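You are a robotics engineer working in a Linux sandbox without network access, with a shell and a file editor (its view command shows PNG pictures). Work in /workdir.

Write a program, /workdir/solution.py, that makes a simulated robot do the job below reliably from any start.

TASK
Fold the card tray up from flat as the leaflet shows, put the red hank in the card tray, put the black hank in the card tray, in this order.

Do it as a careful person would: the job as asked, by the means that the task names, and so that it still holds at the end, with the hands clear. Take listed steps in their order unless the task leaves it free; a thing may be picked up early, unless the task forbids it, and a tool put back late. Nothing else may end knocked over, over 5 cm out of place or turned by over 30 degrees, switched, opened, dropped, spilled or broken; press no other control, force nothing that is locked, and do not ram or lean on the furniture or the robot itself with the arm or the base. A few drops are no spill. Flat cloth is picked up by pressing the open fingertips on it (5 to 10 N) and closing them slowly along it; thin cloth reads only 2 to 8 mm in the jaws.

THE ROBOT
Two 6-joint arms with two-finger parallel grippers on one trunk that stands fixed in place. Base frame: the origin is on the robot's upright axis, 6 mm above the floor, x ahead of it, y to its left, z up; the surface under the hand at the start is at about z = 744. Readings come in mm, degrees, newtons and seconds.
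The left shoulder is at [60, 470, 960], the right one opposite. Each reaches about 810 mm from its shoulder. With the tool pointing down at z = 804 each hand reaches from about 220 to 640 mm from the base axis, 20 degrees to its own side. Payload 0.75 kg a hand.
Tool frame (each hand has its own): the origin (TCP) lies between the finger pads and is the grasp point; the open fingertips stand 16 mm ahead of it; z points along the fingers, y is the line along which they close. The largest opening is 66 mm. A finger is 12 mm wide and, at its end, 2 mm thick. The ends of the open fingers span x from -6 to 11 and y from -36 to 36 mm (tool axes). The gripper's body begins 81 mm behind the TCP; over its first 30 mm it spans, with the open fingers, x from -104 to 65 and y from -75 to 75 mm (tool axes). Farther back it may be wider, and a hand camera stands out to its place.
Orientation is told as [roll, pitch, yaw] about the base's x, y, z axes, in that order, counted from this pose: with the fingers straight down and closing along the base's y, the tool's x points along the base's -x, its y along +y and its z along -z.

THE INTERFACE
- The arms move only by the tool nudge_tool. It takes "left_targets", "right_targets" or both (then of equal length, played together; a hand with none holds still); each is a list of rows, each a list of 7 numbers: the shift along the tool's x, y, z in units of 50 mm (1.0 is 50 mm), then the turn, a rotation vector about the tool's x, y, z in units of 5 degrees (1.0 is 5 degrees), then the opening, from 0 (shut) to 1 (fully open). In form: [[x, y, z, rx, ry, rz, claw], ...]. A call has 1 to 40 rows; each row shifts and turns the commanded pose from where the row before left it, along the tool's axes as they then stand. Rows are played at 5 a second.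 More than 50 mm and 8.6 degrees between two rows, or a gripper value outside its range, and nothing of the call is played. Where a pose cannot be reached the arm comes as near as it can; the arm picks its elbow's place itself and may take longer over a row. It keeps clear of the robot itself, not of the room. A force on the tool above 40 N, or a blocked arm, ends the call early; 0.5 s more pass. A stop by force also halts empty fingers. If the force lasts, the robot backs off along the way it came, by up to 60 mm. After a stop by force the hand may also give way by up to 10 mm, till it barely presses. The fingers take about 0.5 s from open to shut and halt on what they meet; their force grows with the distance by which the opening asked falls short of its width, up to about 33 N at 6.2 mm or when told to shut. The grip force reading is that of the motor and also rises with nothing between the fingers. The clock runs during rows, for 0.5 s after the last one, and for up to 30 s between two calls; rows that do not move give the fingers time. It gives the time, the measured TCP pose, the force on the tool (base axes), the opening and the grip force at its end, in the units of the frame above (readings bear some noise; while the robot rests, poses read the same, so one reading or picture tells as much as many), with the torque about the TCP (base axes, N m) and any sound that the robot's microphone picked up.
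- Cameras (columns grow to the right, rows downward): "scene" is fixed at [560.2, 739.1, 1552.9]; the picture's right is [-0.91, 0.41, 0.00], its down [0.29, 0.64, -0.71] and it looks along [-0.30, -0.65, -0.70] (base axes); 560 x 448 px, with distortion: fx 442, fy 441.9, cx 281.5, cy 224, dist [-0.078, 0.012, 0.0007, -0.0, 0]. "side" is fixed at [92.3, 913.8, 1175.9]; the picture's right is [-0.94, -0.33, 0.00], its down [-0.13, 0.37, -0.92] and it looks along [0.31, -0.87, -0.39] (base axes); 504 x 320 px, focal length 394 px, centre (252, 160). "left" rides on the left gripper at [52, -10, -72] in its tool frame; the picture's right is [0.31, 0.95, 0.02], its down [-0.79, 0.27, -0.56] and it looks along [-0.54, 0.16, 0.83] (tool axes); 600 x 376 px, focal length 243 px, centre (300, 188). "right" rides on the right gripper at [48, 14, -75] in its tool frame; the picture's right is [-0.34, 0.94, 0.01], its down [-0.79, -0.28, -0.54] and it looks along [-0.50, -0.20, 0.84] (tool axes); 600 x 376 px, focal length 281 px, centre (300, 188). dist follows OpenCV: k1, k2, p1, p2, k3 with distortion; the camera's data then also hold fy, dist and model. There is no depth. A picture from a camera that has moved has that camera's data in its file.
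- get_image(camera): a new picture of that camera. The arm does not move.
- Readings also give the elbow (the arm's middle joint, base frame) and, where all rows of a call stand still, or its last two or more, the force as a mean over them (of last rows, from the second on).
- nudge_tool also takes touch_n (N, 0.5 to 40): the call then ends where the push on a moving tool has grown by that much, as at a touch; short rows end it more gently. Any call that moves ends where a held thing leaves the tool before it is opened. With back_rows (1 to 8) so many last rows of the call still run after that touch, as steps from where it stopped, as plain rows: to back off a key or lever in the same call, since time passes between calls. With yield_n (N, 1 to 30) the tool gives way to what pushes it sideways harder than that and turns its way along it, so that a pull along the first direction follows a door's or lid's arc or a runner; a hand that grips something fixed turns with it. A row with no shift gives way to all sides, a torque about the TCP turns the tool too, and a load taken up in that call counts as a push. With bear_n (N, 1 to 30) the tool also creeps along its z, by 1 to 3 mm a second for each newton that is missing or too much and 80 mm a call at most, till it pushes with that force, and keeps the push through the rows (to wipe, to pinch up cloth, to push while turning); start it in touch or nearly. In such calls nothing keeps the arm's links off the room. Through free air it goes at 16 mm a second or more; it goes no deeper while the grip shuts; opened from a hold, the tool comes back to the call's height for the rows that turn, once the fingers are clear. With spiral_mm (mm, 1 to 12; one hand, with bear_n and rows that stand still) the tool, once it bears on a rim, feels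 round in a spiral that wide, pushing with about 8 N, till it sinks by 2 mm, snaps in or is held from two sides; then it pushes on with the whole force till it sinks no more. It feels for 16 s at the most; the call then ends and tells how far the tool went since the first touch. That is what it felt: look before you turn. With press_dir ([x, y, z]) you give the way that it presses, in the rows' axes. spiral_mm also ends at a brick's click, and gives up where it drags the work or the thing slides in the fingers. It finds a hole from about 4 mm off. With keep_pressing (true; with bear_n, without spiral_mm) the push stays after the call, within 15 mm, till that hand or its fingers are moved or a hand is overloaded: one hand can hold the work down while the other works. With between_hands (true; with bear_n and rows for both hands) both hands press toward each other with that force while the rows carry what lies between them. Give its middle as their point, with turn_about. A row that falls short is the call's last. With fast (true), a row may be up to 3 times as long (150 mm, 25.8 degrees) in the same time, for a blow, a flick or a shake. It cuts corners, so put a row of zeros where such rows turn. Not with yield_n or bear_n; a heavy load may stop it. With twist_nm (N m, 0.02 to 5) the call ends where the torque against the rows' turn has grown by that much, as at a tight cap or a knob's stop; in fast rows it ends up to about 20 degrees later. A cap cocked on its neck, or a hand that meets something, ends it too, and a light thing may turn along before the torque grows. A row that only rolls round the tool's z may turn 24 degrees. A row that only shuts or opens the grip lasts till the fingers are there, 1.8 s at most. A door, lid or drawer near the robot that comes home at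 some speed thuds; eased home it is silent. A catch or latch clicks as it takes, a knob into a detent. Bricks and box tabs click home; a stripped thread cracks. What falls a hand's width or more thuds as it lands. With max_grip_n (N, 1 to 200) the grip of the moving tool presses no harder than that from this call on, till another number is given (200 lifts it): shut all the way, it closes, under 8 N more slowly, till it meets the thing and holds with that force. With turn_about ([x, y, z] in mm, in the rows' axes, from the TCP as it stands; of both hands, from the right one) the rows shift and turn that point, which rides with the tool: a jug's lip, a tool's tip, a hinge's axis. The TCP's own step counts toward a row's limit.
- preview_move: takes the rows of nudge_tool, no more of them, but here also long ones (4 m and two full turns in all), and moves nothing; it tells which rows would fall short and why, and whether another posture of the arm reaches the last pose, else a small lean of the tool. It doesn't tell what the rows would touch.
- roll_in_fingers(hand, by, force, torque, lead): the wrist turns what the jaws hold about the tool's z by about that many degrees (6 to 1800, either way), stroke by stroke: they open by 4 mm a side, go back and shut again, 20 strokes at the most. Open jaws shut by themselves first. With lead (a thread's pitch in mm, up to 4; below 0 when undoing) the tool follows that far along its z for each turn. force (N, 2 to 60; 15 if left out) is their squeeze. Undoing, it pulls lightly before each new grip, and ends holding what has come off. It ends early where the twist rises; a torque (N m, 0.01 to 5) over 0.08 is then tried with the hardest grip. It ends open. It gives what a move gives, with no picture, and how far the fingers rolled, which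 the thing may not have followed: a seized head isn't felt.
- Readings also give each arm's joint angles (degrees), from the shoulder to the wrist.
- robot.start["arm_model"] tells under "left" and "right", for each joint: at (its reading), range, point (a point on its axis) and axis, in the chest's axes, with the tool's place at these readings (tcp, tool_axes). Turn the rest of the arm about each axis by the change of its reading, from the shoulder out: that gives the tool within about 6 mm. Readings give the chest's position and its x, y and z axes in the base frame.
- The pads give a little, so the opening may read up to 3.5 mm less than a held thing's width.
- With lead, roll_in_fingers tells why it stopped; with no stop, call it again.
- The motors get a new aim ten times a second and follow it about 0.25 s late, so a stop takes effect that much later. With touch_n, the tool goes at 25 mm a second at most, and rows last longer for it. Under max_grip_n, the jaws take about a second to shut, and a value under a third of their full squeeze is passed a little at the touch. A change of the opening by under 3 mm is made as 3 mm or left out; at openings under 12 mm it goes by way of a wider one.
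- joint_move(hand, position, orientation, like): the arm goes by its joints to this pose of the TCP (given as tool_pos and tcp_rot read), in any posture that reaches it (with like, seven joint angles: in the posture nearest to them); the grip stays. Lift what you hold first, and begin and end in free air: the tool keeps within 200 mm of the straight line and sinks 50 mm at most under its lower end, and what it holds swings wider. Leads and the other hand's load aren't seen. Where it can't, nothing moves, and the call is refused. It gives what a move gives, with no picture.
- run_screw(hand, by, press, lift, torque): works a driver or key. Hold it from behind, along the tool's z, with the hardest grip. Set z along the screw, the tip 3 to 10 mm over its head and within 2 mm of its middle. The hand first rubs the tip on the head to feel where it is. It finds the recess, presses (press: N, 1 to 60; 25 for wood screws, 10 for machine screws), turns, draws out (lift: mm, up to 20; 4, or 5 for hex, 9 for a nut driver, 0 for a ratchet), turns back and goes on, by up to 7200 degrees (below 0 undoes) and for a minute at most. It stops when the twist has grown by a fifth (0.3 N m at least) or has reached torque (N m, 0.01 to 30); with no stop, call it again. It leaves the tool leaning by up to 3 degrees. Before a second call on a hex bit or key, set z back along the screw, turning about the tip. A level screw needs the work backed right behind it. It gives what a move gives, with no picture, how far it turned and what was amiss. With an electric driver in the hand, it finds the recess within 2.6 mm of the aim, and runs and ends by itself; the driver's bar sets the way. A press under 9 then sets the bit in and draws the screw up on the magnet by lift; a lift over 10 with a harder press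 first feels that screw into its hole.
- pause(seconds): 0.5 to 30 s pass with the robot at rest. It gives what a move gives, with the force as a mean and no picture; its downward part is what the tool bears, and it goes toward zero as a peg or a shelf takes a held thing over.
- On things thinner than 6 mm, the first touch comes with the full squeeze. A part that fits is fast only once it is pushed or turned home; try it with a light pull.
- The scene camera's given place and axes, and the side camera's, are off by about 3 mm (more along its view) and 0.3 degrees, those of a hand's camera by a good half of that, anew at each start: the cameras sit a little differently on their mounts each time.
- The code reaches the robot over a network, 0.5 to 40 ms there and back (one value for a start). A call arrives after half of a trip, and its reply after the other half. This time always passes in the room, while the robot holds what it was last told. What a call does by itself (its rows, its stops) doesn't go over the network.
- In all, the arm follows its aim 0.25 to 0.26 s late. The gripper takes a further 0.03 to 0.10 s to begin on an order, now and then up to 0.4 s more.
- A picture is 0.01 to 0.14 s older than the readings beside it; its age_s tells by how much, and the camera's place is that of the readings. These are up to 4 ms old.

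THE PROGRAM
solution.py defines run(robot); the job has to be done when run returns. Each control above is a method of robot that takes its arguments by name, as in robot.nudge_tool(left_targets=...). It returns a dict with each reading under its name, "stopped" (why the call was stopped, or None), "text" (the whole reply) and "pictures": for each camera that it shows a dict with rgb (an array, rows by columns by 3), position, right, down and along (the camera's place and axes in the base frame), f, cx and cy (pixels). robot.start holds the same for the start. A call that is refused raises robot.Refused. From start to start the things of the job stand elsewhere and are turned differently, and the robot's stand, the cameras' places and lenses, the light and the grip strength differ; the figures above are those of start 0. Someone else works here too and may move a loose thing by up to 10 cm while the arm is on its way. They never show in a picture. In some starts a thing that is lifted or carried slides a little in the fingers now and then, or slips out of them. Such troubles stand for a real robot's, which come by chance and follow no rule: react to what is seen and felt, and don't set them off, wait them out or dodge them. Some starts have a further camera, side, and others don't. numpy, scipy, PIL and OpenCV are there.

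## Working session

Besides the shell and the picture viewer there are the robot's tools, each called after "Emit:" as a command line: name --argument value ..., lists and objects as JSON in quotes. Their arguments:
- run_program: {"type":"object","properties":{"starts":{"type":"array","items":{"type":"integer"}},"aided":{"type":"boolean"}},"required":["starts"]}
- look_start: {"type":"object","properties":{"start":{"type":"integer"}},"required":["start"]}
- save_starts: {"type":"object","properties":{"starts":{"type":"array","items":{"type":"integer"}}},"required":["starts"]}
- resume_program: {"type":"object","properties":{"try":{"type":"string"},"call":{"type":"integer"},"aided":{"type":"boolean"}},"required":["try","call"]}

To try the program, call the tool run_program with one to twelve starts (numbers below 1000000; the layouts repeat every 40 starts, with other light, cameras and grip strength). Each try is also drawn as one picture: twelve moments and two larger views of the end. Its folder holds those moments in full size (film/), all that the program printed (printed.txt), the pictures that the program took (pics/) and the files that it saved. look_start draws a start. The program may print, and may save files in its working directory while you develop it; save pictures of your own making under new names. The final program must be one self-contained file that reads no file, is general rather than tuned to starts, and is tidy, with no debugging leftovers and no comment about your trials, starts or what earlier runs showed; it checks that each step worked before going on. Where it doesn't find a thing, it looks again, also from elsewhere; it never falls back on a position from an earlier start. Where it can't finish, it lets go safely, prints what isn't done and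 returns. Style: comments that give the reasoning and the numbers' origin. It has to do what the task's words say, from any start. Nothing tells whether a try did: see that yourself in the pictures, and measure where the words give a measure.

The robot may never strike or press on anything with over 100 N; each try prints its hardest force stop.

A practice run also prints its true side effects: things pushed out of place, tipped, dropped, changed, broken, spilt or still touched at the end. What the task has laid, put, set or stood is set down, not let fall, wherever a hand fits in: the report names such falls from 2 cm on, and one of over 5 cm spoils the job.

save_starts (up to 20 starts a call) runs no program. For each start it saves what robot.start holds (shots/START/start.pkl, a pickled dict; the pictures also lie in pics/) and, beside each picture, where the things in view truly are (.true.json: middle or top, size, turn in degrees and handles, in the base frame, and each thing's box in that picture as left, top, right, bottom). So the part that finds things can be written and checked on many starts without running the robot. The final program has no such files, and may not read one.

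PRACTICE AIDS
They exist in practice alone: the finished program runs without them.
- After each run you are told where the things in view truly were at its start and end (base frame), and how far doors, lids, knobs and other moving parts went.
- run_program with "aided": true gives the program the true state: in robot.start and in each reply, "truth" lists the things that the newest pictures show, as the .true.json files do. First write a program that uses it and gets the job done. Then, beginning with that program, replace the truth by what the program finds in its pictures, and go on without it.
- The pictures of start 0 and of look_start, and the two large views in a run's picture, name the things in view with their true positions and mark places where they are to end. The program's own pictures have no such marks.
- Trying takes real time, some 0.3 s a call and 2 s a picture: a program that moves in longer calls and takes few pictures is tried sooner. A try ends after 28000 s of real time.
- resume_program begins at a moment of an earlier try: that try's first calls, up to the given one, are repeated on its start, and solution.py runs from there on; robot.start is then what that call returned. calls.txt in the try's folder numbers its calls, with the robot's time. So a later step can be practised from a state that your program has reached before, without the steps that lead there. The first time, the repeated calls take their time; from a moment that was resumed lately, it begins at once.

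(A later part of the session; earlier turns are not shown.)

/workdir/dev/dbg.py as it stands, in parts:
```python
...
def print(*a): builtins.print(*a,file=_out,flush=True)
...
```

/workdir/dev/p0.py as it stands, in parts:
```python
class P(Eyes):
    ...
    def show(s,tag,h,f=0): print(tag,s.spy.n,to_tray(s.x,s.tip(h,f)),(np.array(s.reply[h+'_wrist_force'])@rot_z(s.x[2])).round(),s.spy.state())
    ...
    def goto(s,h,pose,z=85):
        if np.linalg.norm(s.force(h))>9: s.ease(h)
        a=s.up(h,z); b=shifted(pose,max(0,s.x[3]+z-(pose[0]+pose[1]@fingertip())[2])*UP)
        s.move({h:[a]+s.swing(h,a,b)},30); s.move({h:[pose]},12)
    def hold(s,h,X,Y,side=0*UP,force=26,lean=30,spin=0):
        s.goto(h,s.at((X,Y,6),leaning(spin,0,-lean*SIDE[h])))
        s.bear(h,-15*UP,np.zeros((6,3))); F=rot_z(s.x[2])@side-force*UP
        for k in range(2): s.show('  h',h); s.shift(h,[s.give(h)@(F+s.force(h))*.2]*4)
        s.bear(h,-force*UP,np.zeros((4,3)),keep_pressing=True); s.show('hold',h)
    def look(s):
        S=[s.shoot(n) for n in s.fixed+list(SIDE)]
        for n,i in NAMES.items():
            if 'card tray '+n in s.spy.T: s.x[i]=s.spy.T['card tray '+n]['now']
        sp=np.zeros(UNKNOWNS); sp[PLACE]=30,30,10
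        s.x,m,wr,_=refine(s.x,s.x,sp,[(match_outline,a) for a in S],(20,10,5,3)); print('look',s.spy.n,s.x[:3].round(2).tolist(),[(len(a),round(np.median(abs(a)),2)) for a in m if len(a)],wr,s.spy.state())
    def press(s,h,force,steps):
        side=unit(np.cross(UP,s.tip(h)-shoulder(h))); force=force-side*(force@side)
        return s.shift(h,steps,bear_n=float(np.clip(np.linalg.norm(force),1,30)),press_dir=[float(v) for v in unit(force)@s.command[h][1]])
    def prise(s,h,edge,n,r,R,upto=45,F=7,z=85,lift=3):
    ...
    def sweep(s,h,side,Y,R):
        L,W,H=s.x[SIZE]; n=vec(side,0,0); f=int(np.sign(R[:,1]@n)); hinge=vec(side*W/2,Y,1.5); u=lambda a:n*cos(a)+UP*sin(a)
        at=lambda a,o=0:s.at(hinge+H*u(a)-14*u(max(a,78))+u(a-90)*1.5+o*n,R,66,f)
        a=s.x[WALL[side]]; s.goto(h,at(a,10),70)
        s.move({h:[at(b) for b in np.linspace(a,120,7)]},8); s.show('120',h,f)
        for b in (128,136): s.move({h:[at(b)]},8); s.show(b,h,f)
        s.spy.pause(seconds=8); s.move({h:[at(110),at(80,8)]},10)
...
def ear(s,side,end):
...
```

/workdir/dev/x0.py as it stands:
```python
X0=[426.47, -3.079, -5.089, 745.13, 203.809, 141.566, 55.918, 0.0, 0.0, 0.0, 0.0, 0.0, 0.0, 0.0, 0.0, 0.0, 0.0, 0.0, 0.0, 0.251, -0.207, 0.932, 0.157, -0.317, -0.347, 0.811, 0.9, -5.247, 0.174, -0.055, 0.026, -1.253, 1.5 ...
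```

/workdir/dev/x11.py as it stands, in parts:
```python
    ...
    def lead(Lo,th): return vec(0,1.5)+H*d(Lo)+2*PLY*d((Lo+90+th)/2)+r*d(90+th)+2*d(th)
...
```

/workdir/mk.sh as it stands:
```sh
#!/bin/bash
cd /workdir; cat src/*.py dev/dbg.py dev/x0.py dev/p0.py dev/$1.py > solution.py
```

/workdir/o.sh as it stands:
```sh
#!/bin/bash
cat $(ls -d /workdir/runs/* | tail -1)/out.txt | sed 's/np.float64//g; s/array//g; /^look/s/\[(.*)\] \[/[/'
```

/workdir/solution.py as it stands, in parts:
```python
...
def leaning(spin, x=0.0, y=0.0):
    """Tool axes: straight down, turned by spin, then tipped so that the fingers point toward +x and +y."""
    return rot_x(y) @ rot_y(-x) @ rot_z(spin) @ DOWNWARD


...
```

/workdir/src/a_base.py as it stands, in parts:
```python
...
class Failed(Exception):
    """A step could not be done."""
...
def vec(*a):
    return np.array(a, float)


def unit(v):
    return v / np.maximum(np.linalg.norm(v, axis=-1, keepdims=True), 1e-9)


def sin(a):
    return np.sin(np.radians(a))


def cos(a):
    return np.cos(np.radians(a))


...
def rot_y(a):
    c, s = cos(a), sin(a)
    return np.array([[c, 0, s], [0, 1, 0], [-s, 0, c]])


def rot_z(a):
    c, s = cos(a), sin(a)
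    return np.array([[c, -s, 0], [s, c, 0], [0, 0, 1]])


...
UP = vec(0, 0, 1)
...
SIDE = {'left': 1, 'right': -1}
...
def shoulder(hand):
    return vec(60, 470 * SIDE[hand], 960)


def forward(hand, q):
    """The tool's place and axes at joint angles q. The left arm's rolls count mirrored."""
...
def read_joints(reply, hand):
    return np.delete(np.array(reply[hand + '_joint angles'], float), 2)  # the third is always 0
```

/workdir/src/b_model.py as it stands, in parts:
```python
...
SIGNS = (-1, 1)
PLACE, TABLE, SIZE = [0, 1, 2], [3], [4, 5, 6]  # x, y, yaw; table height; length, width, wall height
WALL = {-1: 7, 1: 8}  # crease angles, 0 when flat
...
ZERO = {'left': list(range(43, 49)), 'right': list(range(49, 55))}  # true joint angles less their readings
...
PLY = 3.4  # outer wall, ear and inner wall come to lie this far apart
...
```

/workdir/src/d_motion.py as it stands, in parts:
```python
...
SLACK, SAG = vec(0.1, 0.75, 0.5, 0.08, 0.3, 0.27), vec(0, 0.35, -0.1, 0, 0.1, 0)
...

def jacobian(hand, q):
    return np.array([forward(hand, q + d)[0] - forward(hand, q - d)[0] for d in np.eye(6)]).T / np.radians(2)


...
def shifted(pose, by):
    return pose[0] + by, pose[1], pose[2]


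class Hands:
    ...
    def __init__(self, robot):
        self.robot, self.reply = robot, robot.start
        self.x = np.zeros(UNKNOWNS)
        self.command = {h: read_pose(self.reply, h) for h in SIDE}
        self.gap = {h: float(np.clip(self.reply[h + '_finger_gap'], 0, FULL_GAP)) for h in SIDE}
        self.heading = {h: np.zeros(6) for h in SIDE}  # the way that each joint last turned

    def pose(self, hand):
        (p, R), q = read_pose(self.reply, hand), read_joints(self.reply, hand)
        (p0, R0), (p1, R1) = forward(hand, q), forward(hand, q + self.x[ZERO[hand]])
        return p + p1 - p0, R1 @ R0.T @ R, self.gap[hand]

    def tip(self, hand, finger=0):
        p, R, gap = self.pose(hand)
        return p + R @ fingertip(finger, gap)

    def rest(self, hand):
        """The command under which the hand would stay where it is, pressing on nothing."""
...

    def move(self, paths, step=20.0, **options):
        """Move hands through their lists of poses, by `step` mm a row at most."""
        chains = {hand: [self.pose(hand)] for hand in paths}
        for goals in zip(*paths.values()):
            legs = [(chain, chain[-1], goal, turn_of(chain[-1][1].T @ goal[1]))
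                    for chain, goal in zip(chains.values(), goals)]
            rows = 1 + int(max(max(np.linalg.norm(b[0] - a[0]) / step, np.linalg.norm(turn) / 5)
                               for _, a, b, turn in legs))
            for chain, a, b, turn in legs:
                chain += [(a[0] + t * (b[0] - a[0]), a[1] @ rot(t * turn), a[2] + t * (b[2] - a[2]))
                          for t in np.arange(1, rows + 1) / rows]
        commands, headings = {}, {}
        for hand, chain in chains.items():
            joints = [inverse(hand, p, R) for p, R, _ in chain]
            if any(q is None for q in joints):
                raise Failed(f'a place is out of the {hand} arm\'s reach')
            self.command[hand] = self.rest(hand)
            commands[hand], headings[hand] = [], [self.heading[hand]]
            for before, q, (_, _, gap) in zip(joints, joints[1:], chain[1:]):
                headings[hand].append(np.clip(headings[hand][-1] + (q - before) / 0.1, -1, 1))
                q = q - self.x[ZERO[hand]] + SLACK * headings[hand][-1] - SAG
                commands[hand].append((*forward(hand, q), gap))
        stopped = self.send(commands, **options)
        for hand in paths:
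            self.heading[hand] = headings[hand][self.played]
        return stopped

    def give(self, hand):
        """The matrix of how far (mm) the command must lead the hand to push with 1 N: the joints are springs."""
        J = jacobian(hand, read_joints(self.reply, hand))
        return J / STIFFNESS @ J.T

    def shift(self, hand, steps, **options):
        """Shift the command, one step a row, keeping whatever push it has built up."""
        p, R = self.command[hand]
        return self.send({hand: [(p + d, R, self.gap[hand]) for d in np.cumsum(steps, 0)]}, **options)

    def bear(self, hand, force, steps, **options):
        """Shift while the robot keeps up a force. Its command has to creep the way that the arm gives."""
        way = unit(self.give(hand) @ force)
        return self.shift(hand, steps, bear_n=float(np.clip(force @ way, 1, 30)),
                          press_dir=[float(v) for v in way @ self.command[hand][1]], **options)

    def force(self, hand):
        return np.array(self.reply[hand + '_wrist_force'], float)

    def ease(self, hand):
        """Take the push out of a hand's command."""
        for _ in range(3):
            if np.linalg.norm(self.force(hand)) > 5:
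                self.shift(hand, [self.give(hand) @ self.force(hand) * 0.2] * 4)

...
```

Emit:
resume_program --try "039_start0" --call 265 --aided true

```text
start 0: the program ran to its end; ended at 469 s after 17 calls; force stops 0; side effects: lead tray is still touched; lead tray left inner is still touched; picture: runs/040_start0/film.png
truly, at the start (base frame, mm): card tray middle [456.0, -8.0, 746.0], turned -98.0 degrees; red hank middle [319.0, 414.0, 756.0], turned -129.0 degrees; card tray inside top [460.0, -9.0, 747.0], turned -98.0 degrees; black hank middle [429.0, -391.0, 756.0], turned -161.0 degrees; card tray left front ear middle [376.0, 134.0, 746.0], turned to 0.0 degrees (shut 90.0, open 0.0); card tray left inner wall middle [482.0, 181.0, 746.0], turned to 0.0 degrees (shut 90.0, open 0.0); card tray left wall top middle [478.0, 151.0, 746.0], turned to 0.0 degrees (shut 90.0, open 0.0); card tray left outer wall middle [473.0, 120.0, 746.0], turned to 0.0 degrees (shut 90.0, open 0.0); card tray front wall middle [357.0, 5.0, 746.0], turned to 0.0 degrees (shut 90.0, open 0.0); card tray right front ear middle [340.0, -124.0, 746.0], turned to 0.0 degrees (shut 90.0, open 0.0); card tray left back ear middle [571.0, 108.0, 746.0], turned to 0.0 degrees (shut 90.0, open 0.0); card tray right outer wall middle [438.0, -137.0, 746.0], turned to 0.0 degrees (shut 90.0, open 0.0); card tray right wall top middle [434.0, -168.0, 746.0], turned to 0.0 degrees (shut 90.0, open 0.0); card tray right inner wall middle [430.0, -198.0, 746.0], turned to 0.0 degrees (shut 90.0, open 0.0); card tray back wall middle [555.0, -22.0, 746.0], turned to 0.0 degrees (shut 90.0, open 0.0); card tray right back ear middle [536.0, -151.0, 746.0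], turned to 0.0 degrees (shut 90.0, open 0.0)
truly, at the end (base frame, mm): card tray middle [386.0, 2.0, 746.0], turned -91.0 degrees; red hank middle [319.0, 414.0, 756.0], turned -129.0 degrees; card tray inside top [390.0, 2.0, 747.0], turned -91.0 degrees; black hank middle [429.0, -391.0, 756.0], turned -161.0 degrees; card tray left wall top middle [387.0, 98.0, 804.0], turned to 48.4 degrees (shut 90.0, open 0.0); card tray left inner wall middle [387.0, 68.0, 801.0], turned to 47.9 degrees (shut 90.0, open 0.0); card tray left outer wall middle [387.0, 102.0, 774.0], turned to 93.2 degrees (shut 90.0, open 0.0); card tray left back ear middle [433.0, 91.0, 777.0], turned to 106.9 degrees (shut 90.0, open 0.0); card tray left front ear middle [341.0, 91.0, 777.0], turned to 107.7 degrees (shut 90.0, open 0.0); card tray back wall middle [463.0, 2.0, 773.0], turned to 79.9 degrees (shut 90.0, open 0.0); card tray front wall middle [309.0, 3.0, 773.0], turned to 80.0 degrees (shut 90.0, open 0.0); card tray right outer wall middle [385.0, -127.0, 746.0], turned to 0.0 degrees (shut 90.0, open 0.0); card tray right back ear middle [462.0, -129.0, 772.0], turned to -1.3 degrees (shut 90.0, open 0.0); card tray right front ear middle [307.0, -127.0, 772.0], turned to -1.3 degrees (shut 90.0, open 0.0); card tray right wall top middle [384.0, -158.0, 748.0], turned to 37.1 degrees (shut 90.0, open 0.0); card tray right inner wall middle [384.0, -181.0, 768.0], turned to 5.3 degrees (shut 90.0, open 0.0)
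truly, parts that move: card tray left front ear turns from 90 (shut) to 0 (open) degrees: 0 at the start, 0 to 109.7 on the way, 107.7 at the end; card tray left inner wall turns from 90 (shut) to 0 (open) degrees: 0 at the start, 0 to 47.9 on the way, 47.9 at the end; card tray left wall top turns from 90 (shut) to 0 (open) degrees: 0 at the start, 0 to 59.3 on the way, 48.4 at the end; card tray left outer wall turns from 90 (shut) to 0 (open) degrees: 0 at the start, 0 to 95.1 on the way, 93.2 at the end; card tray front wall turns from 90 (shut) to 0 (open) degrees: 0 at the start, 0 to 86.8 on the way, 80 at the end; card tray right front ear turns from 90 (shut) to 0 (open) degrees: 0 at the start, -1.3 to 0 on the way, -1.3 at the end; card tray left back ear turns from 90 (shut) to 0 (open) degrees: 0 at the start, 0 to 111.8 on the way, 106.9 at the end; card tray right outer wall turns from 90 (shut) to 0 (open) degrees: 0 at the start, 0 to 0.3 on the way, 0 at the end
```

```bash
cd /workdir && bash o.sh | cut -c1-200
```

```text
45 3 [ 6.7 76.8 87.5] [-2.  4.  5.] F75 B75 lf108 lb109 Lo95 Lt20 Li13 Rt37 Ri5 | 386,2,746 y-1 t0
((96, 68), ([38.9, 76.4])) 4 [ 6.6 65.7 77.3] [-0.  5.  4.] F75 B75 lf110 lb112 Lo95 Lt42 Li13 Rt37 Ri5 | 386,2,746 y-1 t0
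((88, 76), ([32.7, 72.5])) 5 [-1.1 66.9 71.5] [ 4. -1.  4.] F75 B75 lf107 lb106 Lo94 Lt51 Li12 Rt37 Ri5 | 386,2,746 y-1 t0
((80, 84), ([26. , 67.3])) 6 [-3.5 69.5 69.1] [ 4. -3.  6.] F75 B76 lf107 lb106 Lo94 Lt52 Li14 Rt37 Ri5 | 386,2,746 y-1 t0
((74, 89), ([20.6, 63.3])) 7 [-4.6 75.2 67.3] [ 2. -3.  8.] F76 B76 lf102 lb102 Lo89 Lt59 Li14 Rt37 Ri5 | 386,2,746 y-1 t0
((68, 93), ([15.1, 59.2])) 8 [-4.3 80.2 65.3] [ 0. -3. 14.] F76 B76 lf96 lb95 Lo84 Lt59 Li25 Rt37 Ri5 | 386,2,746 y-1 t0
((76, 104, 4), ([22.8, 54.8])) 12 [-4.3 74.3 59.1] [-7. -0. 13.] F78 B78 lf103 lb102 Lo90 Lt48 Li48 Rt37 Ri5 | 386,2,746 y-1 t0
((84, 118, 4), ([29. , 47.7])) 13 [-3.8 70.6 57.3] [-17.  11.  28.] F80 B80 lf108 lb107 Lo93 Lt48 Li48 Rt37 Ri5 | 386,2,746 y-1 t0
look 17 [384.87, 2.73, -0.2] [18, 3, 0, 5] F80 B80 lf108 lb107 Lo93 Lt48 Li48 Rt37 Ri5 | 386,2,746 y-1 t0
[384.875, 2.729, -0.195, 745.13, 203.809, 141.566, 55.918, 80.0, 79.9, -1.3, 107.7, -1.3, 106.9, 0.0, 37.1, 5.3, 93.2, 48.4, 47.9]
```

```bash
cd /workdir
cat dev/x3.py; sed -n '/^def go/,$p' runs/029_start0/solution.py; cut -c1-150 runs/029_start0/out.txt | sed 's/np.float64//g'
```

```text
def go(spy):
    e=P(spy,X0); L,W,H=e.x[SIZE]; h='right'; e.x[PLACE]=385.3,9.7,3; e.look()
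    e.hold('left',20,10,vec(-6,0,0),force=28)
    e.prise(h,vec(-(W/2+H),-25,0),vec(-1,0,0),H,leaning(90,12,10))
    e.look()
    if e.x[WALL[-1]]>20: e.hold('left',20,50,force=10); e.sweep(h,-1,-60,leaning(90,5,25))
    e.goto(h,e.at((60,-90,90),leaning(90,0,25),66)); e.look()
    e.hold('left',-20,5,vec(6,0,0),force=28)
    e.prise(h,vec(W/2+H,-55,0),vec(1,0,0),H,leaning(90,-10,28))
    e.look()
    if e.x[WALL[1]]>20: e.hold('left',-20,50,force=10); e.sweep(h,1,-65,leaning(90,-5,25))
    e.move({h:[e.up(h)]},8); e.goto('left',e.at((0,80,100),leaning(0,0,-30))); e.look()
    print(np.round(e.x,3).tolist()[:19])
def go(spy):
    e=P(spy,X0); L,W,H=e.x[SIZE]; h='right'; e.x[PLACE]=388.79,9.32,4.87; e.x[7]=79; e.x[14]=37; e.x[15]=5
    e.hold('left',-25,-40,vec(4,0,0),force=22)
    e.prise(h,vec(W/2+H,-70,0),vec(1,0,0),H,leaning(90,-10,28))
    e.look()
    if e.x[WALL[1]]>20: e.hold('left',-20,50,vec(3,0,0),force=20); e.sweep(h,1,-65,leaning(90,-5,25))
    e.move({h:[e.up(h)]},8); e.goto('left',e.at((0,80,100),leaning(0,0,-30))); e.look()
    print(np.round(e.x,3).tolist()[:19])
  h 3 [-23.2 -41.4   2.4] [ 0.  3. 15.] F79 lf-1 rf-1 Rt37 Ri5 | 390,8,746 y5 t0
  h 4 [-22.9 -41.    2.2] [-6.  1. 18.] F79 lf-1 rf-1 Rt37 Ri5 | 390,8,746 y5 t0
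hold 6 [-22.8 -41.1   2. ] [-5.  0. 24.] F79 lf-1 rf-1 Rt37 Ri5 | 390,8,746 y5 t0
down 9 [131.2 -71.4   1.9] [ 8.  3. -1.] F79 lf-1 rf-1 Rt37 Ri5 | 390,8,746 y5 t0
touch 10 [129.8 -71.3   1.8] [9. 2. 2.] F79 lf-1 rf-1 Rt37 Ri5 | 390,8,746 y5 t0
load 11 [127.9 -70.3   1.9] [14.  3. -0.] F79 lf-1 rf-1 Rt37 Ri5 | 390,8,746 y5 t0
press 12 [127.8 -70.3   1.9] [13.  3. -0.] F79 lf-1 rf-1 Rt37 Ri5 | 390,8,746 y5 t0
('up', 0, 3, (57.1)) 13 [127.8 -70.2   5.4] [13.  2. -4.] F79 B4 lf-1 rf-1 Rt37 Ri5 | 390,8,746 y5 t0
('up', 8, 9, (56.9)) 14 [127.1 -70.6  10.7] [14.  4. -4.] F79 B9 lf-1 rf-1 Rt37 Ri5 | 390,8,746 y5 t0
('up', 16, 16, (57.0)) 15 [125.7 -70.6  17.5] [17.  5. -4.] F79 B16 lf-1 rf-1 Rt37 Ri5 | 390,7,746 y5 t0
('up', 24, 23, (57.0)) 16 [123.3 -70.5  24.4] [15.  4. -3.] F79 B24 lf-1 rf-1 Rt37 Ri5 | 390,7,746 y4 t0
('up', 32, 33, (56.7)) 17 [118.4 -70.7  33. ] [16.  4. -2.] F79 B34 lf-1 rf-1 Rt37 Ri5 | 390,7,746 y4 t0
('up', 40, 41, (56.9)) 18 [113.5 -70.8  39.8] [15.  4.  0.] F79 B43 lf-1 rf-1 Rt37 Ri5 | 390,7,746 y4 t0
('up', 48, 50, (56.8)) 19 [107.6 -70.9  45.5] [15.  4.  3.] F79 B52 lf-1 rf-1 Rt37 Ri5 | 390,7,746 y4 t0
eased 21 [ 93.  -58.7  50.7] [-6. -3.  1.] F79 B26 lf-1 rf-1 Rt37 Ri5 | 390,7,746 y4 t0
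free 22 [101.4 -61.7  55. ] [-6. -3.  0.] F79 B26 lf-1 rf-1 Rt37 Ri5 | 390,7,746 y4 t0
look 26 [389.25, 9.27, 4.87] [(151, (0.27)), (120, (0.37)), (18, (1.09)), (74, (0.32))] [0, 0, 1, 0] F79 B26 l
  h 30 [-17.4  48.2   2.4] [-0.  2. 15.] F79 B26 lf-1 rf-1 Rt37 Ri5 | 389,7,746 y4 t0
  h 31 [-17.2  48.3   2.3] [-6. -0. 19.] F79 B26 lf-1 rf-1 Rt37 Ri5 | 390,7,746 y4 t0
hold 33 [-17.2  48.2   2.2] [-2.  1. 20.] F79 B26 lf-1 rf-1 Rt37 Ri5 | 390,7,746 y4 t0
120 36 [ 64.1 -75.2  39.4] [ 9.  3. -2.] F79 B92 lf-1 rf-1 Rt37 Ri5 | 386,4,746 y2 t0
128 37 [ 55.3 -74.8  38.3] [ 9. -1.  0.] F79 B106 lf-1 rf-1 rb-1 Rt37 Ri5 | 385,4,746 y2 t0
136 38 [ 42.1 -63.7  32.9] [ 5. -2.  4.] F79 B129 lf-1 rf-1 rb-4 Rt37 Ri5 | 385,4,746 y2 t0
look 48 [384.64, 6.0, 2.31] [(156, (0.32)), (115, (0.36)), (52, (0.33)), (97, (0.33))] [29, 0, 1, 0] F79 B79 l
[384.636, 5.996, 2.307, 745.13, 203.809, 141.566, 55.918, 79.1, 79.3, -1.4, -0.7, -1.4, -1.3, 0.0, 37.2, 5.3, 0.0, 0.1, -0.0]
```

```bash
cd /workdir && python3 - <<'E'
import re
s=open('src/d_motion.py').read()
s=s.replace("""        self.heading = {h: np.zeros(6) for h in SIDE}  # the way that each joint last turned
""","""        self.heading = {h: np.zeros(6) for h in SIDE}  # the way that each joint last turned
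        self.lead = {h: np.zeros(6) for h in SIDE}  # how far a load held each joint back in the last move
""")
s=s.replace('''    def move(self, paths, step=20.0, **options):
        """Move hands through their lists of poses, by `step` mm a row at most."""
''','''    def move(self, paths, step=20.0, firm=False, **options):
        """Move hands through their lists of poses, by `step` mm a row at most.

        A firm move expects the load that held the last move back, and leads it by as much.
        """
''')
s=s.replace('''        commands, headings = {}, {}
''','''        commands, headings, aims = {}, {}, {}
''')
s=s.replace('''            self.command[hand] = self.rest(hand)
            commands[hand], headings[hand] = [], [self.heading[hand]]
''','''            if not firm:
                self.command[hand], self.lead[hand] = self.rest(hand), np.zeros(6)
            commands[hand], headings[hand] = [], [self.heading[hand]]
''')
s=s.replace('''                q = q - self.x[ZERO[hand]] + SLACK * headings[hand][-1] - SAG
                commands[hand].append((*forward(hand, q), gap))
''','''                aims[hand] = q - self.x[ZERO[hand]] + self.lead[hand]
                commands[hand].append((*forward(hand, aims[hand] + SLACK * headings[hand][-1] - SAG), gap))
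''')
s=s.replace('''            self.heading[hand] = headings[hand][self.played]
''','''            self.heading[hand] = headings[hand][self.played]
            self.lead[hand] = np.clip(aims[hand] - read_joints(self.reply, hand), -MOST_LEAD, MOST_LEAD) * (not stopped)
''')
s=s.replace('''

def jacobian''','''
MOST_LEAD = vec(5, 1, 1, 2, 2, 2)  # about 8 N at the fingers


def jacobian''',1).replace("joints\n\nMOST","joints\nMOST")
open('src/d_motion.py','w').write(s)
E
sed -n 1,12p src/d_motion.py
```

```text
# ---------------------------------------------------------------- moving the hands

FULL_GAP = 66.0
# In free air a joint stops this far short of its command (friction), and lies this far off it (weight).
SLACK, SAG = vec(0.1, 0.75, 0.5, 0.08, 0.3, 0.27), vec(0, 0.35, -0.1, 0, 0.1, 0)
STIFFNESS = vec(43, 265, 227, 50, 70, 10) * 1000  # N mm a radian, from how far pushes deflect the joints
MOST_LEAD = vec(5, 1, 1, 2, 2, 2)  # about 8 N at the fingers


def jacobian(hand, q):
    return np.array([forward(hand, q + d)[0] - forward(hand, q - d)[0] for d in np.eye(6)]).T / np.radians(2)
```

```bash
cd /workdir && cat > dev/p1.py <<'E'
def wall(s,side,h):
    L,W,H=s.x[SIZE]; o='left' if h=='right' else 'right'; e=SIDE[h]; n=vec(side,0,0)
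    s.hold(o,-25*side,e*10,4*n,force=22,lean=25)
    s.prise(h,vec(side*(W/2+H),e*45,0),n,H,leaning(e*90,-10*side,-e*22))
    s.look()
    if s.x[WALL[side]]<18: raise Failed('prise')
    s.hold(o,0,-e*35,3*n,force=22,lean=25)
    R=leaning(e*90,-5*side,-e*22); f=int(np.sign(R[:,1]@n)); hinge=vec(side*W/2,e*40,1.5); u=lambda a:n*cos(a)+UP*sin(a)
    at=lambda a,o=0:s.at(hinge+H*u(a)-13*u(max(a,78))+u(a-90)*1.5+o*n,R,50,f)
    a=s.x[WALL[side]]; s.goto(h,at(a,10),70)
    s.move({h:[at(b) for b in np.linspace(a,80,4)]},8); s.show('80',h,f)
    for b in (100,120,135,141,142): s.move({h:[at(b)]},5,firm=True); s.show((b,s.lead[h]),h,f)
    s.spy.pause(seconds=10); s.show('held',h,f); s.move({h:[at(110),at(80,8),shifted(at(80,8),30*UP)]},8); s.show('off',h,f)
    s.goto(o,s.at((0,-e*170,100),leaning(0,0,e*25),66)); s.look()
def drag(s,side,h,goal):
    L,W,H=s.x[SIZE]; e=SIDE[h]; a0=s.x[WALL[side]]
    def grip(gap,u=H-25):
        tilt=rot_y(side*(90-a0)); return s.at(vec(side*W/2,e*20,1.5)+tilt@UP*u,tilt@leaning(e*90,0,-e*10),gap)
    s.goto(h,grip(44,H+15),H+20); s.move({h:[grip(44,H-10),grip(20),grip(0),grip(0),grip(0)]},10); s.show(('pinch',s.reply[h+'_finger_gap']),h)
    s.x[PLACE]=goal; s.move({h:[grip(0)]},8); s.show('dragged',h)
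    s.move({h:[grip(30),grip(40,H+25)]},10); s.look()
def wedge(s,end):
    h,o=('left','right')[::end]; L,W,H=s.x[SIZE]; a0=s.x[WALL[-1]]; R0=2*H+PLY
    def grip(a,gap,u=H-25,roll=0):
        tilt=rot_y(a-90); Q=rot_y(roll); c=vec(W/2,0,0)
        return s.at(c+Q@(vec(-W/2,-end*35,1.5)+tilt@UP*u-c),Q@tilt@leaning(end*90,0,end*20),gap)
    def at(r,a): return s.at((np.interp(a,(10,50),(-45,-30)),end*(L/2+r*cos(a)),r*sin(a)),leaning(0,0,-end*45),66,end)
    s.goto(h,at(R0+15,4),70)
    s.goto(o,grip(a0,44,H+15),H+20); s.move({o:[grip(a0,44,H-10),grip(a0,20),grip(a0,0),grip(a0,0),grip(86,0)]},10); s.show(('pinch',s.reply[o+'_finger_gap']),o)
    s.move({o:[grip(86,0,roll=r) for r in(8,16)]},8); s.show('rolled',o)
    s.move({h:[at(R0-16,5)]},8); s.show('under',h,end)
    s.move({o:[grip(86,0,roll=8),grip(86,0)]},8); s.shift(o,[s.give(o)@UP*-16/5]*5); s.show('down',o)
    s.move({h:[at(R0-22,a) for a in range(12,93,10)]},8); s.show('up',h,end)
    s.spy.pause(seconds=5)
    s.move({h:[at(R0-22,a) for a in(70,55,42)]+[at(R0+25,42)]},10); s.show('out',h,end)
    s.ease(o); s.move({o:[grip(82,30),grip(82,40,H+20)]},10); s.show('off',o)
E
cat > dev/x12.py <<'E'
def go(spy):
    e=P(spy,X0)
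    wall(e,-1,'right'); drag(e,-1,'right',(385,0,0)); wall(e,1,'right')
    print(np.round(e.x,3).tolist()[:19])
    for end in (-1,1):
        for side in SIGNS: ear(e,side,end)
        h='left' if end>0 else 'right'; e.goto(h,e.at((0,end*170,100),leaning(0,0,-end*25),66)); e.look()
    print(np.round(e.x,3).tolist()[:19])
    wedge(e,1); e.look()
    print(np.round(e.x,3).tolist()[:19])
E
sed -i 's#dev/p0.py#dev/p0.py dev/p1.py#' mk.sh; bash mk.sh x12
```

```text
(no output)
```

Emit:
resume_program --try "019_start0" --call 52 --aided true

```text
start 0: the program ran to its end; ended at 138 s after 28 calls; force stops 0; side effects: lead tray is still touched; picture: runs/041_start0/film.png
truly, at the start (base frame, mm): card tray middle [456.0, -8.0, 746.0], turned -98.0 degrees; red hank middle [319.0, 414.0, 756.0], turned -129.0 degrees; card tray inside top [460.0, -9.0, 747.0], turned -98.0 degrees; black hank middle [429.0, -391.0, 756.0], turned -161.0 degrees; card tray left front ear middle [376.0, 134.0, 746.0], turned to 0.0 degrees (shut 90.0, open 0.0); card tray left inner wall middle [482.0, 181.0, 746.0], turned to 0.0 degrees (shut 90.0, open 0.0); card tray left wall top middle [478.0, 151.0, 746.0], turned to 0.0 degrees (shut 90.0, open 0.0); card tray left outer wall middle [473.0, 120.0, 746.0], turned to 0.0 degrees (shut 90.0, open 0.0); card tray front wall middle [357.0, 5.0, 746.0], turned to 0.0 degrees (shut 90.0, open 0.0); card tray right front ear middle [340.0, -124.0, 746.0], turned to 0.0 degrees (shut 90.0, open 0.0); card tray left back ear middle [571.0, 108.0, 746.0], turned to 0.0 degrees (shut 90.0, open 0.0); card tray right outer wall middle [438.0, -137.0, 746.0], turned to 0.0 degrees (shut 90.0, open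 0.0); card tray right wall top middle [434.0, -168.0, 746.0], turned to 0.0 degrees (shut 90.0, open 0.0); card tray right inner wall middle [430.0, -198.0, 746.0], turned to 0.0 degrees (shut 90.0, open 0.0); card tray back wall middle [555.0, -22.0, 746.0], turned to 0.0 degrees (shut 90.0, open 0.0); card tray right back ear middle [536.0, -151.0, 746.0], turned to 0.0 degrees (shut 90.0, open 0.0)
truly, at the end (base frame, mm): card tray middle [428.0, -6.0, 746.0], turned -95.0 degrees; red hank middle [319.0, 414.0, 756.0], turned -129.0 degrees; card tray inside top [432.0, -6.0, 747.0], turned -95.0 degrees; black hank middle [429.0, -391.0, 756.0], turned -161.0 degrees; card tray back wall middle [528.0, -15.0, 746.0], turned to 0.0 degrees (shut 90.0, open 0.0); card tray front wall middle [329.0, 4.0, 751.0], turned to 11.6 degrees (shut 90.0, open 0.0); card tray right outer wall middle [416.0, -135.0, 746.0], turned to 0.0 degrees (shut 90.0, open 0.0); card tray right front ear middle [318.0, -126.0, 751.0], turned to 0.0 degrees (shut 90.0, open 0.0); card tray left outer wall middle [440.0, 123.0, 746.0], turned to 0.0 degrees (shut 90.0, open 0.0); card tray right wall top middle [413.0, -166.0, 746.0], turned to 0.1 degrees (shut 90.0, open 0.0); card tray right back ear middle [514.0, -145.0, 746.0], turned to 0.0 degrees (shut 90.0, open 0.0); card tray left back ear middle [538.0, 115.0, 746.0], turned to 0.0 degrees (shut 90.0, open 0.0); card tray left wall top middle [443.0, 155.0, 746.0], turned to 0.2 degrees (shut 90.0, open 0.0); card tray right inner wall middle [410.0, -196.0, 746.0], turned to -0.0 degrees (shut 90.0, open 0.0); card tray left front ear middle [343.0, 133.0, 751.0], turned to -0.0 degrees (shut 90.0, open 0.0); card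 tray left inner wall middle [446.0, 185.0, 746.0], turned to -0.0 degrees (shut 90.0, open 0.0)
truly, parts that move: card tray left front ear turns from 90 (shut) to 0 (open) degrees: 0 at the start, 0 to 0 on the way, -0 at the end; card tray left inner wall turns from 90 (shut) to 0 (open) degrees: 0 at the start, 0 to 0 on the way, -0 at the end; card tray left wall top turns from 90 (shut) to 0 (open) degrees: 0 at the start, 0 to 0.2 on the way, 0.2 at the end; card tray left outer wall turns from 90 (shut) to 0 (open) degrees: 0 at the start, 0 to 0 on the way, 0 at the end; card tray front wall turns from 90 (shut) to 0 (open) degrees: 0 at the start, 0 to 31 on the way, 11.6 at the end; card tray right front ear turns from 90 (shut) to 0 (open) degrees: 0 at the start, 0 to 0 on the way, 0 at the end; card tray left back ear turns from 90 (shut) to 0 (open) degrees: 0 at the start, 0 to 0 on the way, 0 at the end; card tray right outer wall turns from 90 (shut) to 0 (open) degrees: 0 at the start, 0 to 0 on the way, 0 at the end
```

```bash
cd /workdir && bash o.sh | grep -v '^  h' | sed -E 's/ (lf|lb|rf|rb)-1//g' | cut -c1-170
```

```text
hold 6 [ 24.4 -10.3   2.4] [-0.  3. 24.]  | 428,-5,746 y-6 t0
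down 10 [-127.2  -43.     1.7] [-2. -3.  2.]  | 428,-5,746 y-6 t0
touch 11 [-126.   -43.6    1.6] [-4. -1.  3.]  | 428,-5,746 y-6 t0
load 12 [-125.8  -44.3    1.7] [-8.  1.  0.]  | 428,-5,746 y-6 t0
press 13 [-125.7  -44.3    1.5] [-7. -1.  1.]  | 428,-5,746 y-6 t0
('up', 1, (54.8)) 14 [-125.6  -44.     2.8] [-9. -2. -1.]  | 428,-5,746 y-6 t0
('up', 2, (55.1)) 15 [-125.9  -44.4    3.7] [-7.  3. -2.] F2 | 428,-5,746 y-5 t0
('up', 4, (54.9)) 16 [-125.5  -44.6    5.3] [-8.  2. -4.] F4 | 428,-5,746 y-5 t0
('up', 7, (54.7)) 17 [-125.   -44.6    8.6] [-8.  2. -5.] F7 | 428,-5,746 y-5 t0
('up', 12, (54.8)) 18 [-124.4  -44.5   13. ] [-10.   1.  -6.] F12 | 428,-6,746 y-5 t0
('up', 15, (54.6)) 19 [-123.5  -44.7   16.2] [-10.   0.  -6.] F15 | 428,-6,746 y-5 t0
('up', 20, (54.7)) 20 [-122.2  -44.8   20.5] [-13.  -1.  -5.] F20 | 428,-6,746 y-5 t0
('up', 25, (54.6)) 21 [-120.2  -44.5   25.1] [-13.  -4.  -4.] F26 | 428,-6,746 y-5 t0
('up', 31, (54.8)) 22 [-117.8  -44.6   30.1] [-15.  -6.  -1.] F31 | 428,-6,746 y-5 t0
('up', 91, (42.6)) 23 [-70.3 -52.4  44.4] [-1. -0. -2.] F12 | 428,-6,746 y-5 t0
free 24 [-67.2 -49.   72.6] [-0.  0. -2.] F12 | 428,-6,746 y-5 t0
look 28 [427.39, -3.2, -4.81] [5, 9, 0, 2] F12 | 428,-6,746 y-5 t0
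Traceback (most recent call last):
  File "solution.py", line 625, in run
    try: go(spy)
         ~~^^^^^
  File "solution.py", line 776, in go
    wall(e,-1,'right'); drag(e,-1,'right',(385,0,0)); wall(e,1,'right')
    ~~~~^^^^^^^^^^^^^^
  File "solution.py", line 743, in wall
    if s.x[WALL[side]]<18: raise Failed('prise')
                           ^^^^^^^^^^^^^^^^^^^^^
<run_path>.Failed: prise
```

```bash
cd /workdir
python3 - <<'E'
s=open('dev/p1.py').read()
a=s.index('def wall('); b=s.index("    s.hold(o,0,-e*35")
s=s[:a]+'''def across(s,h): return unit(np.cross(UP,s.tip(h)-shoulder(h)))
def sideways(s,h,force):
    t=across(s,h); return s.give(h)@t*((force+s.force(h))@t)
def hold(s,h,X,Y,brace=0*UP,force=22,lean=25):
    s.goto(h,s.at((X,Y,6),leaning(0,0,-lean*SIDE[h])))
    s.bear(h,-force*UP,np.zeros((8,3)))
    s.bear(h,-force*UP,[sideways(s,h,rot_z(s.x[2])@brace)/6]*6+[0*UP]*2,keep_pressing=True); s.show('hold',h)
P.hold=hold
def prise(s,h,side,Y,R,F,upto):
    L,W,H=s.x[SIZE]; n=vec(side,0,0); a=a0=s.x[WALL[side]]; T=rot_z(s.x[2]); f=int(np.sign(R[:,1]@n))
    edge=vec(side*(W/2+H*cos(a)),Y,4.8*abs(R[2,0])); u=lambda a:T@(n*cos(a)+UP*sin(a))
    s.goto(h,s.at(edge+16*n+8*UP,R,66,f),70); s.move({h:[s.at(edge+6*n,R,66,f),s.at(edge-UP,R,66,f)]},4); s.show('down',h,f)
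    C=s.give(h); s.shift(h,[C@(-2*UP-2*u(0))/4]*4); s.shift(h,[sideways(s,h,-F*u(0))/6]*6); s.show('load',h,f)
    s.press(h,-(F-2)*u(0),np.zeros((4,3))); s.show('press',h,f)
    hinge=s.tip(h,f)-H*u(a0)
    for k in range(20):
        want=3.5*u(a+94)-F*u(a+4)
        if s.press(h,-(F-2)*u(a+4),[(8*u(a+94)+(k==0)*5*UP+sideways(s,h,want))/5]*5): break
        d=s.tip(h,f)-hinge; a=np.degrees(np.arctan2(d[2],d@u(0))); r=d@u(a)
        s.show(('up',round(a),round(r,1)),h,f)
        if r<H*.9: break
        if a>upto:
            s.spy.pause(seconds=4)
            s.shift(h,[(H*u(a*.5)-H*u(a)-5*UP+sideways(s,h,-F*u(a*.5)))/10]*10); s.show('back',h,f); a*=.5
            s.shift(h,[(sideways(s,h,0*UP)+4*u(a))/8]*8); s.show('eased',h,f); break
    s.move({h:[shifted(s.pose(h),12*u(a)+5*UP)]},5); s.show('free',h,f)
def wall(s,side,h):
    L,W,H=s.x[SIZE]; o='left' if h=='right' else 'right'; e=SIDE[h]; n=vec(side,0,0)
    Y=45 if side<0 else 70
    s.hold(o,-25*side,e*(Y-32),7*n)
    for k in range(4):
        a=s.x[WALL[side]]
        if a>21: break
        prise(s,h,side,e*Y,leaning(e*90,-12*side,-e*26),*((10,24) if a<3 else (6,52))); s.look()
    else: raise Failed('prise')
'''+s[b:]
open('dev/p1.py','w').write(s)
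E
sed -i "s/e=P(spy,X0)/e=P(spy,X0); e.x[PLACE]=427.39,-3.2,-4.81; e.x[7]=11.6/" dev/x12.py; bash mk.sh x12
cat > o.sh <<'E'
#!/bin/bash
cat $(ls -d /workdir/runs/* | tail -1)/out.txt | sed -E 's/np.float64//g; s/array//g; /^look/s/\[\(.*\)\] \[/[/; s/ (lf|lb|rf|rb)-[12]//g' | cut -c1-170
E
```

```text
(no output)
```

Emit:
resume_program --try "041_start0" --call 80 --aided true

```text
start 0: the program ran to its end; ended at 289 s after 114 calls; force stops 0; side effects: lead tray right front ear is still touched; lead tray left front ear is still touched; picture: runs/042_start0/film.png
truly, at the start (base frame, mm): card tray middle [456.0, -8.0, 746.0], turned -98.0 degrees; red hank middle [319.0, 414.0, 756.0], turned -129.0 degrees; card tray inside top [460.0, -9.0, 747.0], turned -98.0 degrees; black hank middle [429.0, -391.0, 756.0], turned -161.0 degrees; card tray left front ear middle [376.0, 134.0, 746.0], turned to 0.0 degrees (shut 90.0, open 0.0); card tray left inner wall middle [482.0, 181.0, 746.0], turned to 0.0 degrees (shut 90.0, open 0.0); card tray left wall top middle [478.0, 151.0, 746.0], turned to 0.0 degrees (shut 90.0, open 0.0); card tray left outer wall middle [473.0, 120.0, 746.0], turned to 0.0 degrees (shut 90.0, open 0.0); card tray front wall middle [357.0, 5.0, 746.0], turned to 0.0 degrees (shut 90.0, open 0.0); card tray right front ear middle [340.0, -124.0, 746.0], turned to 0.0 degrees (shut 90.0, open 0.0); card tray left back ear middle [571.0, 108.0, 746.0], turned to 0.0 degrees (shut 90.0, open 0.0); card tray right outer wall middle [438.0, -137.0, 746.0], turned to 0.0 degrees (shut 90.0, open 0.0); card tray right wall top middle [434.0, -168.0, 746.0], turned to 0.0 degrees (shut 90.0, open 0.0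); card tray right inner wall middle [430.0, -198.0, 746.0], turned to 0.0 degrees (shut 90.0, open 0.0); card tray back wall middle [555.0, -22.0, 746.0], turned to 0.0 degrees (shut 90.0, open 0.0); card tray right back ear middle [536.0, -151.0, 746.0], turned to 0.0 degrees (shut 90.0, open 0.0)
truly, at the end (base frame, mm): card tray middle [186.0, 66.0, 707.0], turned -115.0 degrees; red hank middle [319.0, 414.0, 756.0], turned -129.0 degrees; card tray inside top [187.0, 64.0, 711.0], turned -115.0 degrees; black hank middle [429.0, -391.0, 756.0], turned -161.0 degrees; card tray back wall middle [239.0, 4.0, 764.0], turned to 1.2 degrees (shut 90.0, open 0.0); card tray left back ear middle [285.0, 106.0, 831.0], turned to 0.3 degrees (shut 90.0, open 0.0); card tray right back ear middle [192.0, -97.0, 695.0], turned to 0.0 degrees (shut 90.0, open 0.0); card tray left outer wall middle [232.0, 167.0, 775.0], turned to 0.0 degrees (shut 90.0, open 0.0); card tray right outer wall middle [139.0, -34.0, 640.0], turned to -0.9 degrees (shut 90.0, open 0.0); card tray front wall middle [139.0, 99.0, 691.0], turned to 128.3 degrees (shut 90.0, open 0.0); card tray left wall top middle [243.0, 191.0, 791.0], turned to 0.1 degrees (shut 90.0, open 0.0); card tray right wall top middle [129.0, -58.0, 623.0], turned to 0.4 degrees (shut 90.0, open 0.0); card tray left inner wall middle [254.0, 215.0, 807.0], turned to -0.0 degrees (shut 90.0, open 0.0); card tray left front ear middle [187.0, 200.0, 758.0], turned to 0.5 degrees (shut 90.0, open 0.0); card tray right front ear middle [94.0, -2.0, 622.0], turned to 1.9 degrees (shut 90.0, open 0.0); card tray right inner wall middle [118.0, -82.0, 607.0], turned to 0.7 degrees (shut 90.0, open 0.0)
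truly, parts that move: card tray left front ear turns from 90 (shut) to 0 (open) degrees: 0 at the start, -20.1 to 0.5 on the way, 0.5 at the end; card tray left inner wall turns from 90 (shut) to 0 (open) degrees: 0 at the start, 0 to 0 on the way, -0 at the end; card tray left wall top turns from 90 (shut) to 0 (open) degrees: 0 at the start, 0 to 0.2 on the way, 0.1 at the end; card tray left outer wall turns from 90 (shut) to 0 (open) degrees: 0 at the start, 0 to 0.3 on the way, 0 at the end; card tray front wall turns from 90 (shut) to 0 (open) degrees: 0 at the start, 0 to 143.4 on the way, 128.3 at the end; card tray right front ear turns from 90 (shut) to 0 (open) degrees: 0 at the start, -20.1 to 4.6 on the way, 1.9 at the end; card tray left back ear turns from 90 (shut) to 0 (open) degrees: 0 at the start, 0 to 0.3 on the way, 0.3 at the end; card tray right outer wall turns from 90 (shut) to 0 (open) degrees: 0 at the start, -0.9 to 0.1 on the way, -0.9 at the end
```

```bash
cd /workdir && bash o.sh
```

```text
hold 7 [ 22.7 -10.9   1.9] [ 1. 10. 24.] F12 | 428,-6,746 y-5 t0
down 10 [-128.2  -42.     1.9] [-5. -6.  5.] F12 | 428,-6,746 y-5 t0
load 12 [-126.6  -42.3    2. ] [-7. -2.  6.] F12 | 428,-6,746 y-5 t0
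press 13 [-126.   -42.3    2. ] [-6. -1.  6.] F12 | 428,-6,746 y-5 t0
('up', 12, (53.2)) 14 [-123.2  -47.2    1.9] [-6.  2. -2.] F13 | 428,-6,746 y-5 t0
('up', 14, (52.7)) 15 [-122.3  -48.1    3.8] [-5.  3. -3.] F15 | 428,-6,746 y-5 t0
('up', 19, (52.8)) 16 [-121.   -48.1    8.4] [-8.  1. -2.] F20 | 428,-6,746 y-5 t0
('up', 24, (53.0)) 17 [-119.7  -48.3   12.1] [-6.  0. -3.] F25 | 428,-6,746 y-5 t0
('up', 27, (53.0)) 18 [-118.6  -48.2   14.6] [-8. -4. -4.] F27 | 428,-6,746 y-5 t0
('up', 33, (53.1)) 19 [-115.7  -48.1   19.7] [-12.  -5.  -0.] F33 | 428,-6,746 y-5 t0
('up', 40, (52.2)) 20 [-111.2  -46.3   24.4] [-7. -6. -2.] F41 | 428,-6,746 y-5 t0
('up', 71, (48.3)) 21 [-86.7 -44.1  36.5] [-6.  2. -1.] F70 | 428,-6,746 y-5 t0
free 22 [-69.2 -52.6  64. ] [ 3.  3. -2.] F37 | 428,-7,746 y-5 t0
look 26 [427.65, -4.2, -4.76] [5, 8, 0, 7] F37 | 428,-7,746 y-5 t0
hold 33 [-2.1 37.6  2.1] [ 0.  3. 21.] F37 | 428,-7,746 y-5 t0
80 36 [-90.6 -39.2  41.8] [-7. -5.  1.] F69 | 428,-7,746 y-5 t0
(100, ([-1.9,  0.8, -1. , -1.3,  2. ,  1.3])) 37 [-74.9 -40.5  40.2] [-8. -4.  4.] F86 | 428,-7,746 y-5 t0
(120, ([-2.4,  0.7, -1. , -2. ,  1.9,  1.8])) 38 [-58.3 -41.7  34.7] [-8. -1.  2.] F112 | 428,-7,746 y-5 t0
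(135, ([-2.6,  0.8, -1. , -2. ,  2. ,  1.4])) 39 [-46.1 -42.9  29.4] [-8. -2.  1.] F134 | 429,-7,746 y-5 t0
(141, ([-2.8,  1. , -1. , -2. ,  1.6,  1.1])) 40 [-43.8 -42.8  27.5] [-11.  -5.   8.] F138 lf-5 rf-5 | 429,-7,746 y-5 t0
(142, ([-3. ,  1. , -1. , -2. ,  1.8,  2. ])) 41 [-42.  -42.8  25.6] [-11.  -5.   9.] F14255 | 429,-7,746 y-5 t0
held 42 [-42.  -42.8  25.6] [-11.  -5.   9.] F14300 | 429,-7,746 y-5 t0
off 43 [-63.9 -53.   69.2] [-1. -1. -2.] F85 lf-8 rf-8 | 429,-7,746 y-5 t0
look 52 [427.84, -4.53, -4.73] [26, 0, 0, 1] F85 lf-8 rf-8 | 429,-7,746 y-5 t0
('pinch', 1.9) 55 [-74.2 -21.3  29.1] [-1. -1.  3.] F84 lf-8 rf-8 | 428,-7,746 y-5 t0
dragged 56 [-73.4 -19.6  31.5] [ 4.  4. -2.] F84 lf-8 rf-8 | 387,0,747 y-1 t1
look 61 [385.73, 1.51, -0.58] [27, 0, 1, 7] F84 lf-8 rf-8 | 387,0,746 y-1 t0
   >> 63 ['left hand out of reach, approached as far as the arm can: row 3 (row 3: the arm would meet the other arm; short by 10.0 mm and 0.0 degrees)']
   >> 64 ["left hand out of reach, approached as far as the arm can: row 1 (row 1: the arm would meet the robot's body; short by 0.0 mm and 0.0 degrees)"]
hold 65 [36.8 18.  29.7] [ 1. -0.  1.] F84 lf-8 rf-8 | 387,0,746 y-1 t0
down 68 [130.6 -71.1   1.8] [ 8.  4. -0.] F84 lf-8 rf-8 | 387,0,746 y-1 t0
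load 70 [103.1 -45.    2. ] [2. 2. 0.] F84 lf-8 rf-8 | 363,10,746 y-2 t0
press 71 [ 97.  -51.5   1.9] [5. 4. 1.] F84 lf-8 rf-8 | 358,10,746 y-4 t0
('up', 34, (8.3)) 72 [ 47.9 -32.5   6.5] [ 4.  3. -2.] F84 lf-8 rf-8 | 326,14,746 y-9 t0
free 73 [ 57.1 -33.4  17.4] [-1.  0. -2.] F84 lf-8 rf-8 | 326,14,746 y-9 t0
look 77 [325.74, 15.61, -8.23] [21, 0, 0, 0] F84 lf-8 rf-8 | 326,14,746 y-9 t0
down 80 [129.5 -70.1   1.9] [ 5.  4. -2.] F84 lf-8 rf-8 | 326,14,746 y-9 t0
load 82 [ 90.6 -46.5   1.9] [ 4.  3. -0.] F84 lf-8 rf-6 | 294,25,746 y-13 t0
press 83 [ 86.  -52.3   1.8] [ 3.  3. -1.] F84 lf-8 rf-3 | 290,27,746 y-13 t0
('up', 64, (9.0)) 84 [ 34.  -38.8   9.9] [ 2.  4. -2.] F85 lf-8 rf4 | 268,37,746 y-8 t0
free 85 [ 38.6 -39.   26.2] [-0.  1. -3.] F85 lf-8 rf4 | 268,37,746 y-8 t0
look 89 [267.14, 38.15, -7.38] [3, 0, 0, 1] F85 lf-8 rf4 | 268,37,746 y-8 t0
down 92 [130.6 -70.9   2. ] [ 4.  3. -1.] F85 lf-8 rf4 | 268,37,746 y-8 t0
load 94 [108.2 -60.4   1.9] [ 8.  3. -0.] F109 lf-8 rf5 | 246,44,747 y-5 t0
press 95 [108.1 -60.3   1.9] [ 8.  3. -1.] F110 lf-8 rf5 | 246,44,747 y-5 t0
('up', 18, (37.0)) 96 [ 87.4 -52.6  13.2] [ 9.  4. -3.] F135 lf-3 | 222,47,746 y-1 t5
free 97 [ 85.7 -49.9  19. ] [ 1. -1. -2.] F134 | 220,47,746 y-1 t8
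look 101 [226.21, 44.35, -3.9] [62, 34, 6, 16] F134 | 220,47,746 y-1 t8
down 104 [132.9 -71.3   2.9] [ 5.  3. -0.] F133 | 221,48,746 y-1 t11
load 106 [114.5 -66.5   1.8] [ 9. -0. -1.] F135 | 219,50,745 y-1 t11
press 107 [114.1 -66.5   1.8] [10.  0. -2.] F135 | 218,50,745 y-1 t11
('up', 12, (52.2)) 108 [109.2 -66.3  11.6] [ 7.  0. -2.] F136 B3 | 217,51,745 y-2 t16
('up', 67, (16.8)) 109 [ 64.6 -54.1  16.2] [ 2.  4. -2.] F132 lf-4 | 206,58,736 y-13 t36
free 110 [ 66.6 -52.3  31.2] [ 0.  1. -3.] F128 rf2 | 186,66,707 y-25 t50
look 114 [246.22, 19.19, 1.94] [89, 108, 22, 14] F128 rf2 | 186,66,707 y-25 t50
Traceback (most recent call last):
  File "solution.py", line 625, in run
    try: go(spy)
         ~~^^^^^
  File "solution.py", line 805, in go
    wall(e,-1,'right'); drag(e,-1,'right',(385,0,0)); wall(e,1,'right')
                                                      ~~~~^^^^^^^^^^^^^
  File "solution.py", line 772, in wall
    else: raise Failed('prise')
          ^^^^^^^^^^^^^^^^^^^^^
<run_path>.Failed: prise
```

```bash
cd /workdir && python3 - <<'E'
s=open('dev/p1.py').read()
s=s.replace("keep_pressing=True); s.show('hold',h)","keep_pressing=True); s.show('hold',h)\n    if s.force(h)[2]<14: raise Failed('hold')")
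s=s.replace("s.move({h:[grip(30),grip(40,H+25)]},10); s.look()","s.move({h:[grip(30),grip(40,H+25)]},10); away(s,h); s.look()")
s+='''def away(s,h): s.goto(h,s.at((0,SIDE[h]*190,100),leaning(0,0,-SIDE[h]*25),66))
'''
open('dev/p1.py','w').write(s)
E
sed -i 's/-\[12\]\/\/g/-[12]\\b\/\/g/' o.sh
cat > dev/x12.py <<'E'
def go(spy):
    e=P(spy,X0); e.x[PLACE]=385.73,1.51,-.58; e.x[7]=84; away(e,'right')
    wall(e,1,'right')
    print(np.round(e.x,3).tolist()[:19])
    for end in (-1,1):
        for side in SIGNS: ear(e,side,end)
        away(e,'left' if end>0 else 'right'); e.look()
    print(np.round(e.x,3).tolist()[:19])
    wedge(e,1); e.look()
    print(np.round(e.x,3).tolist()[:19])
E
bash mk.sh x12
```

```text
(no output)
```

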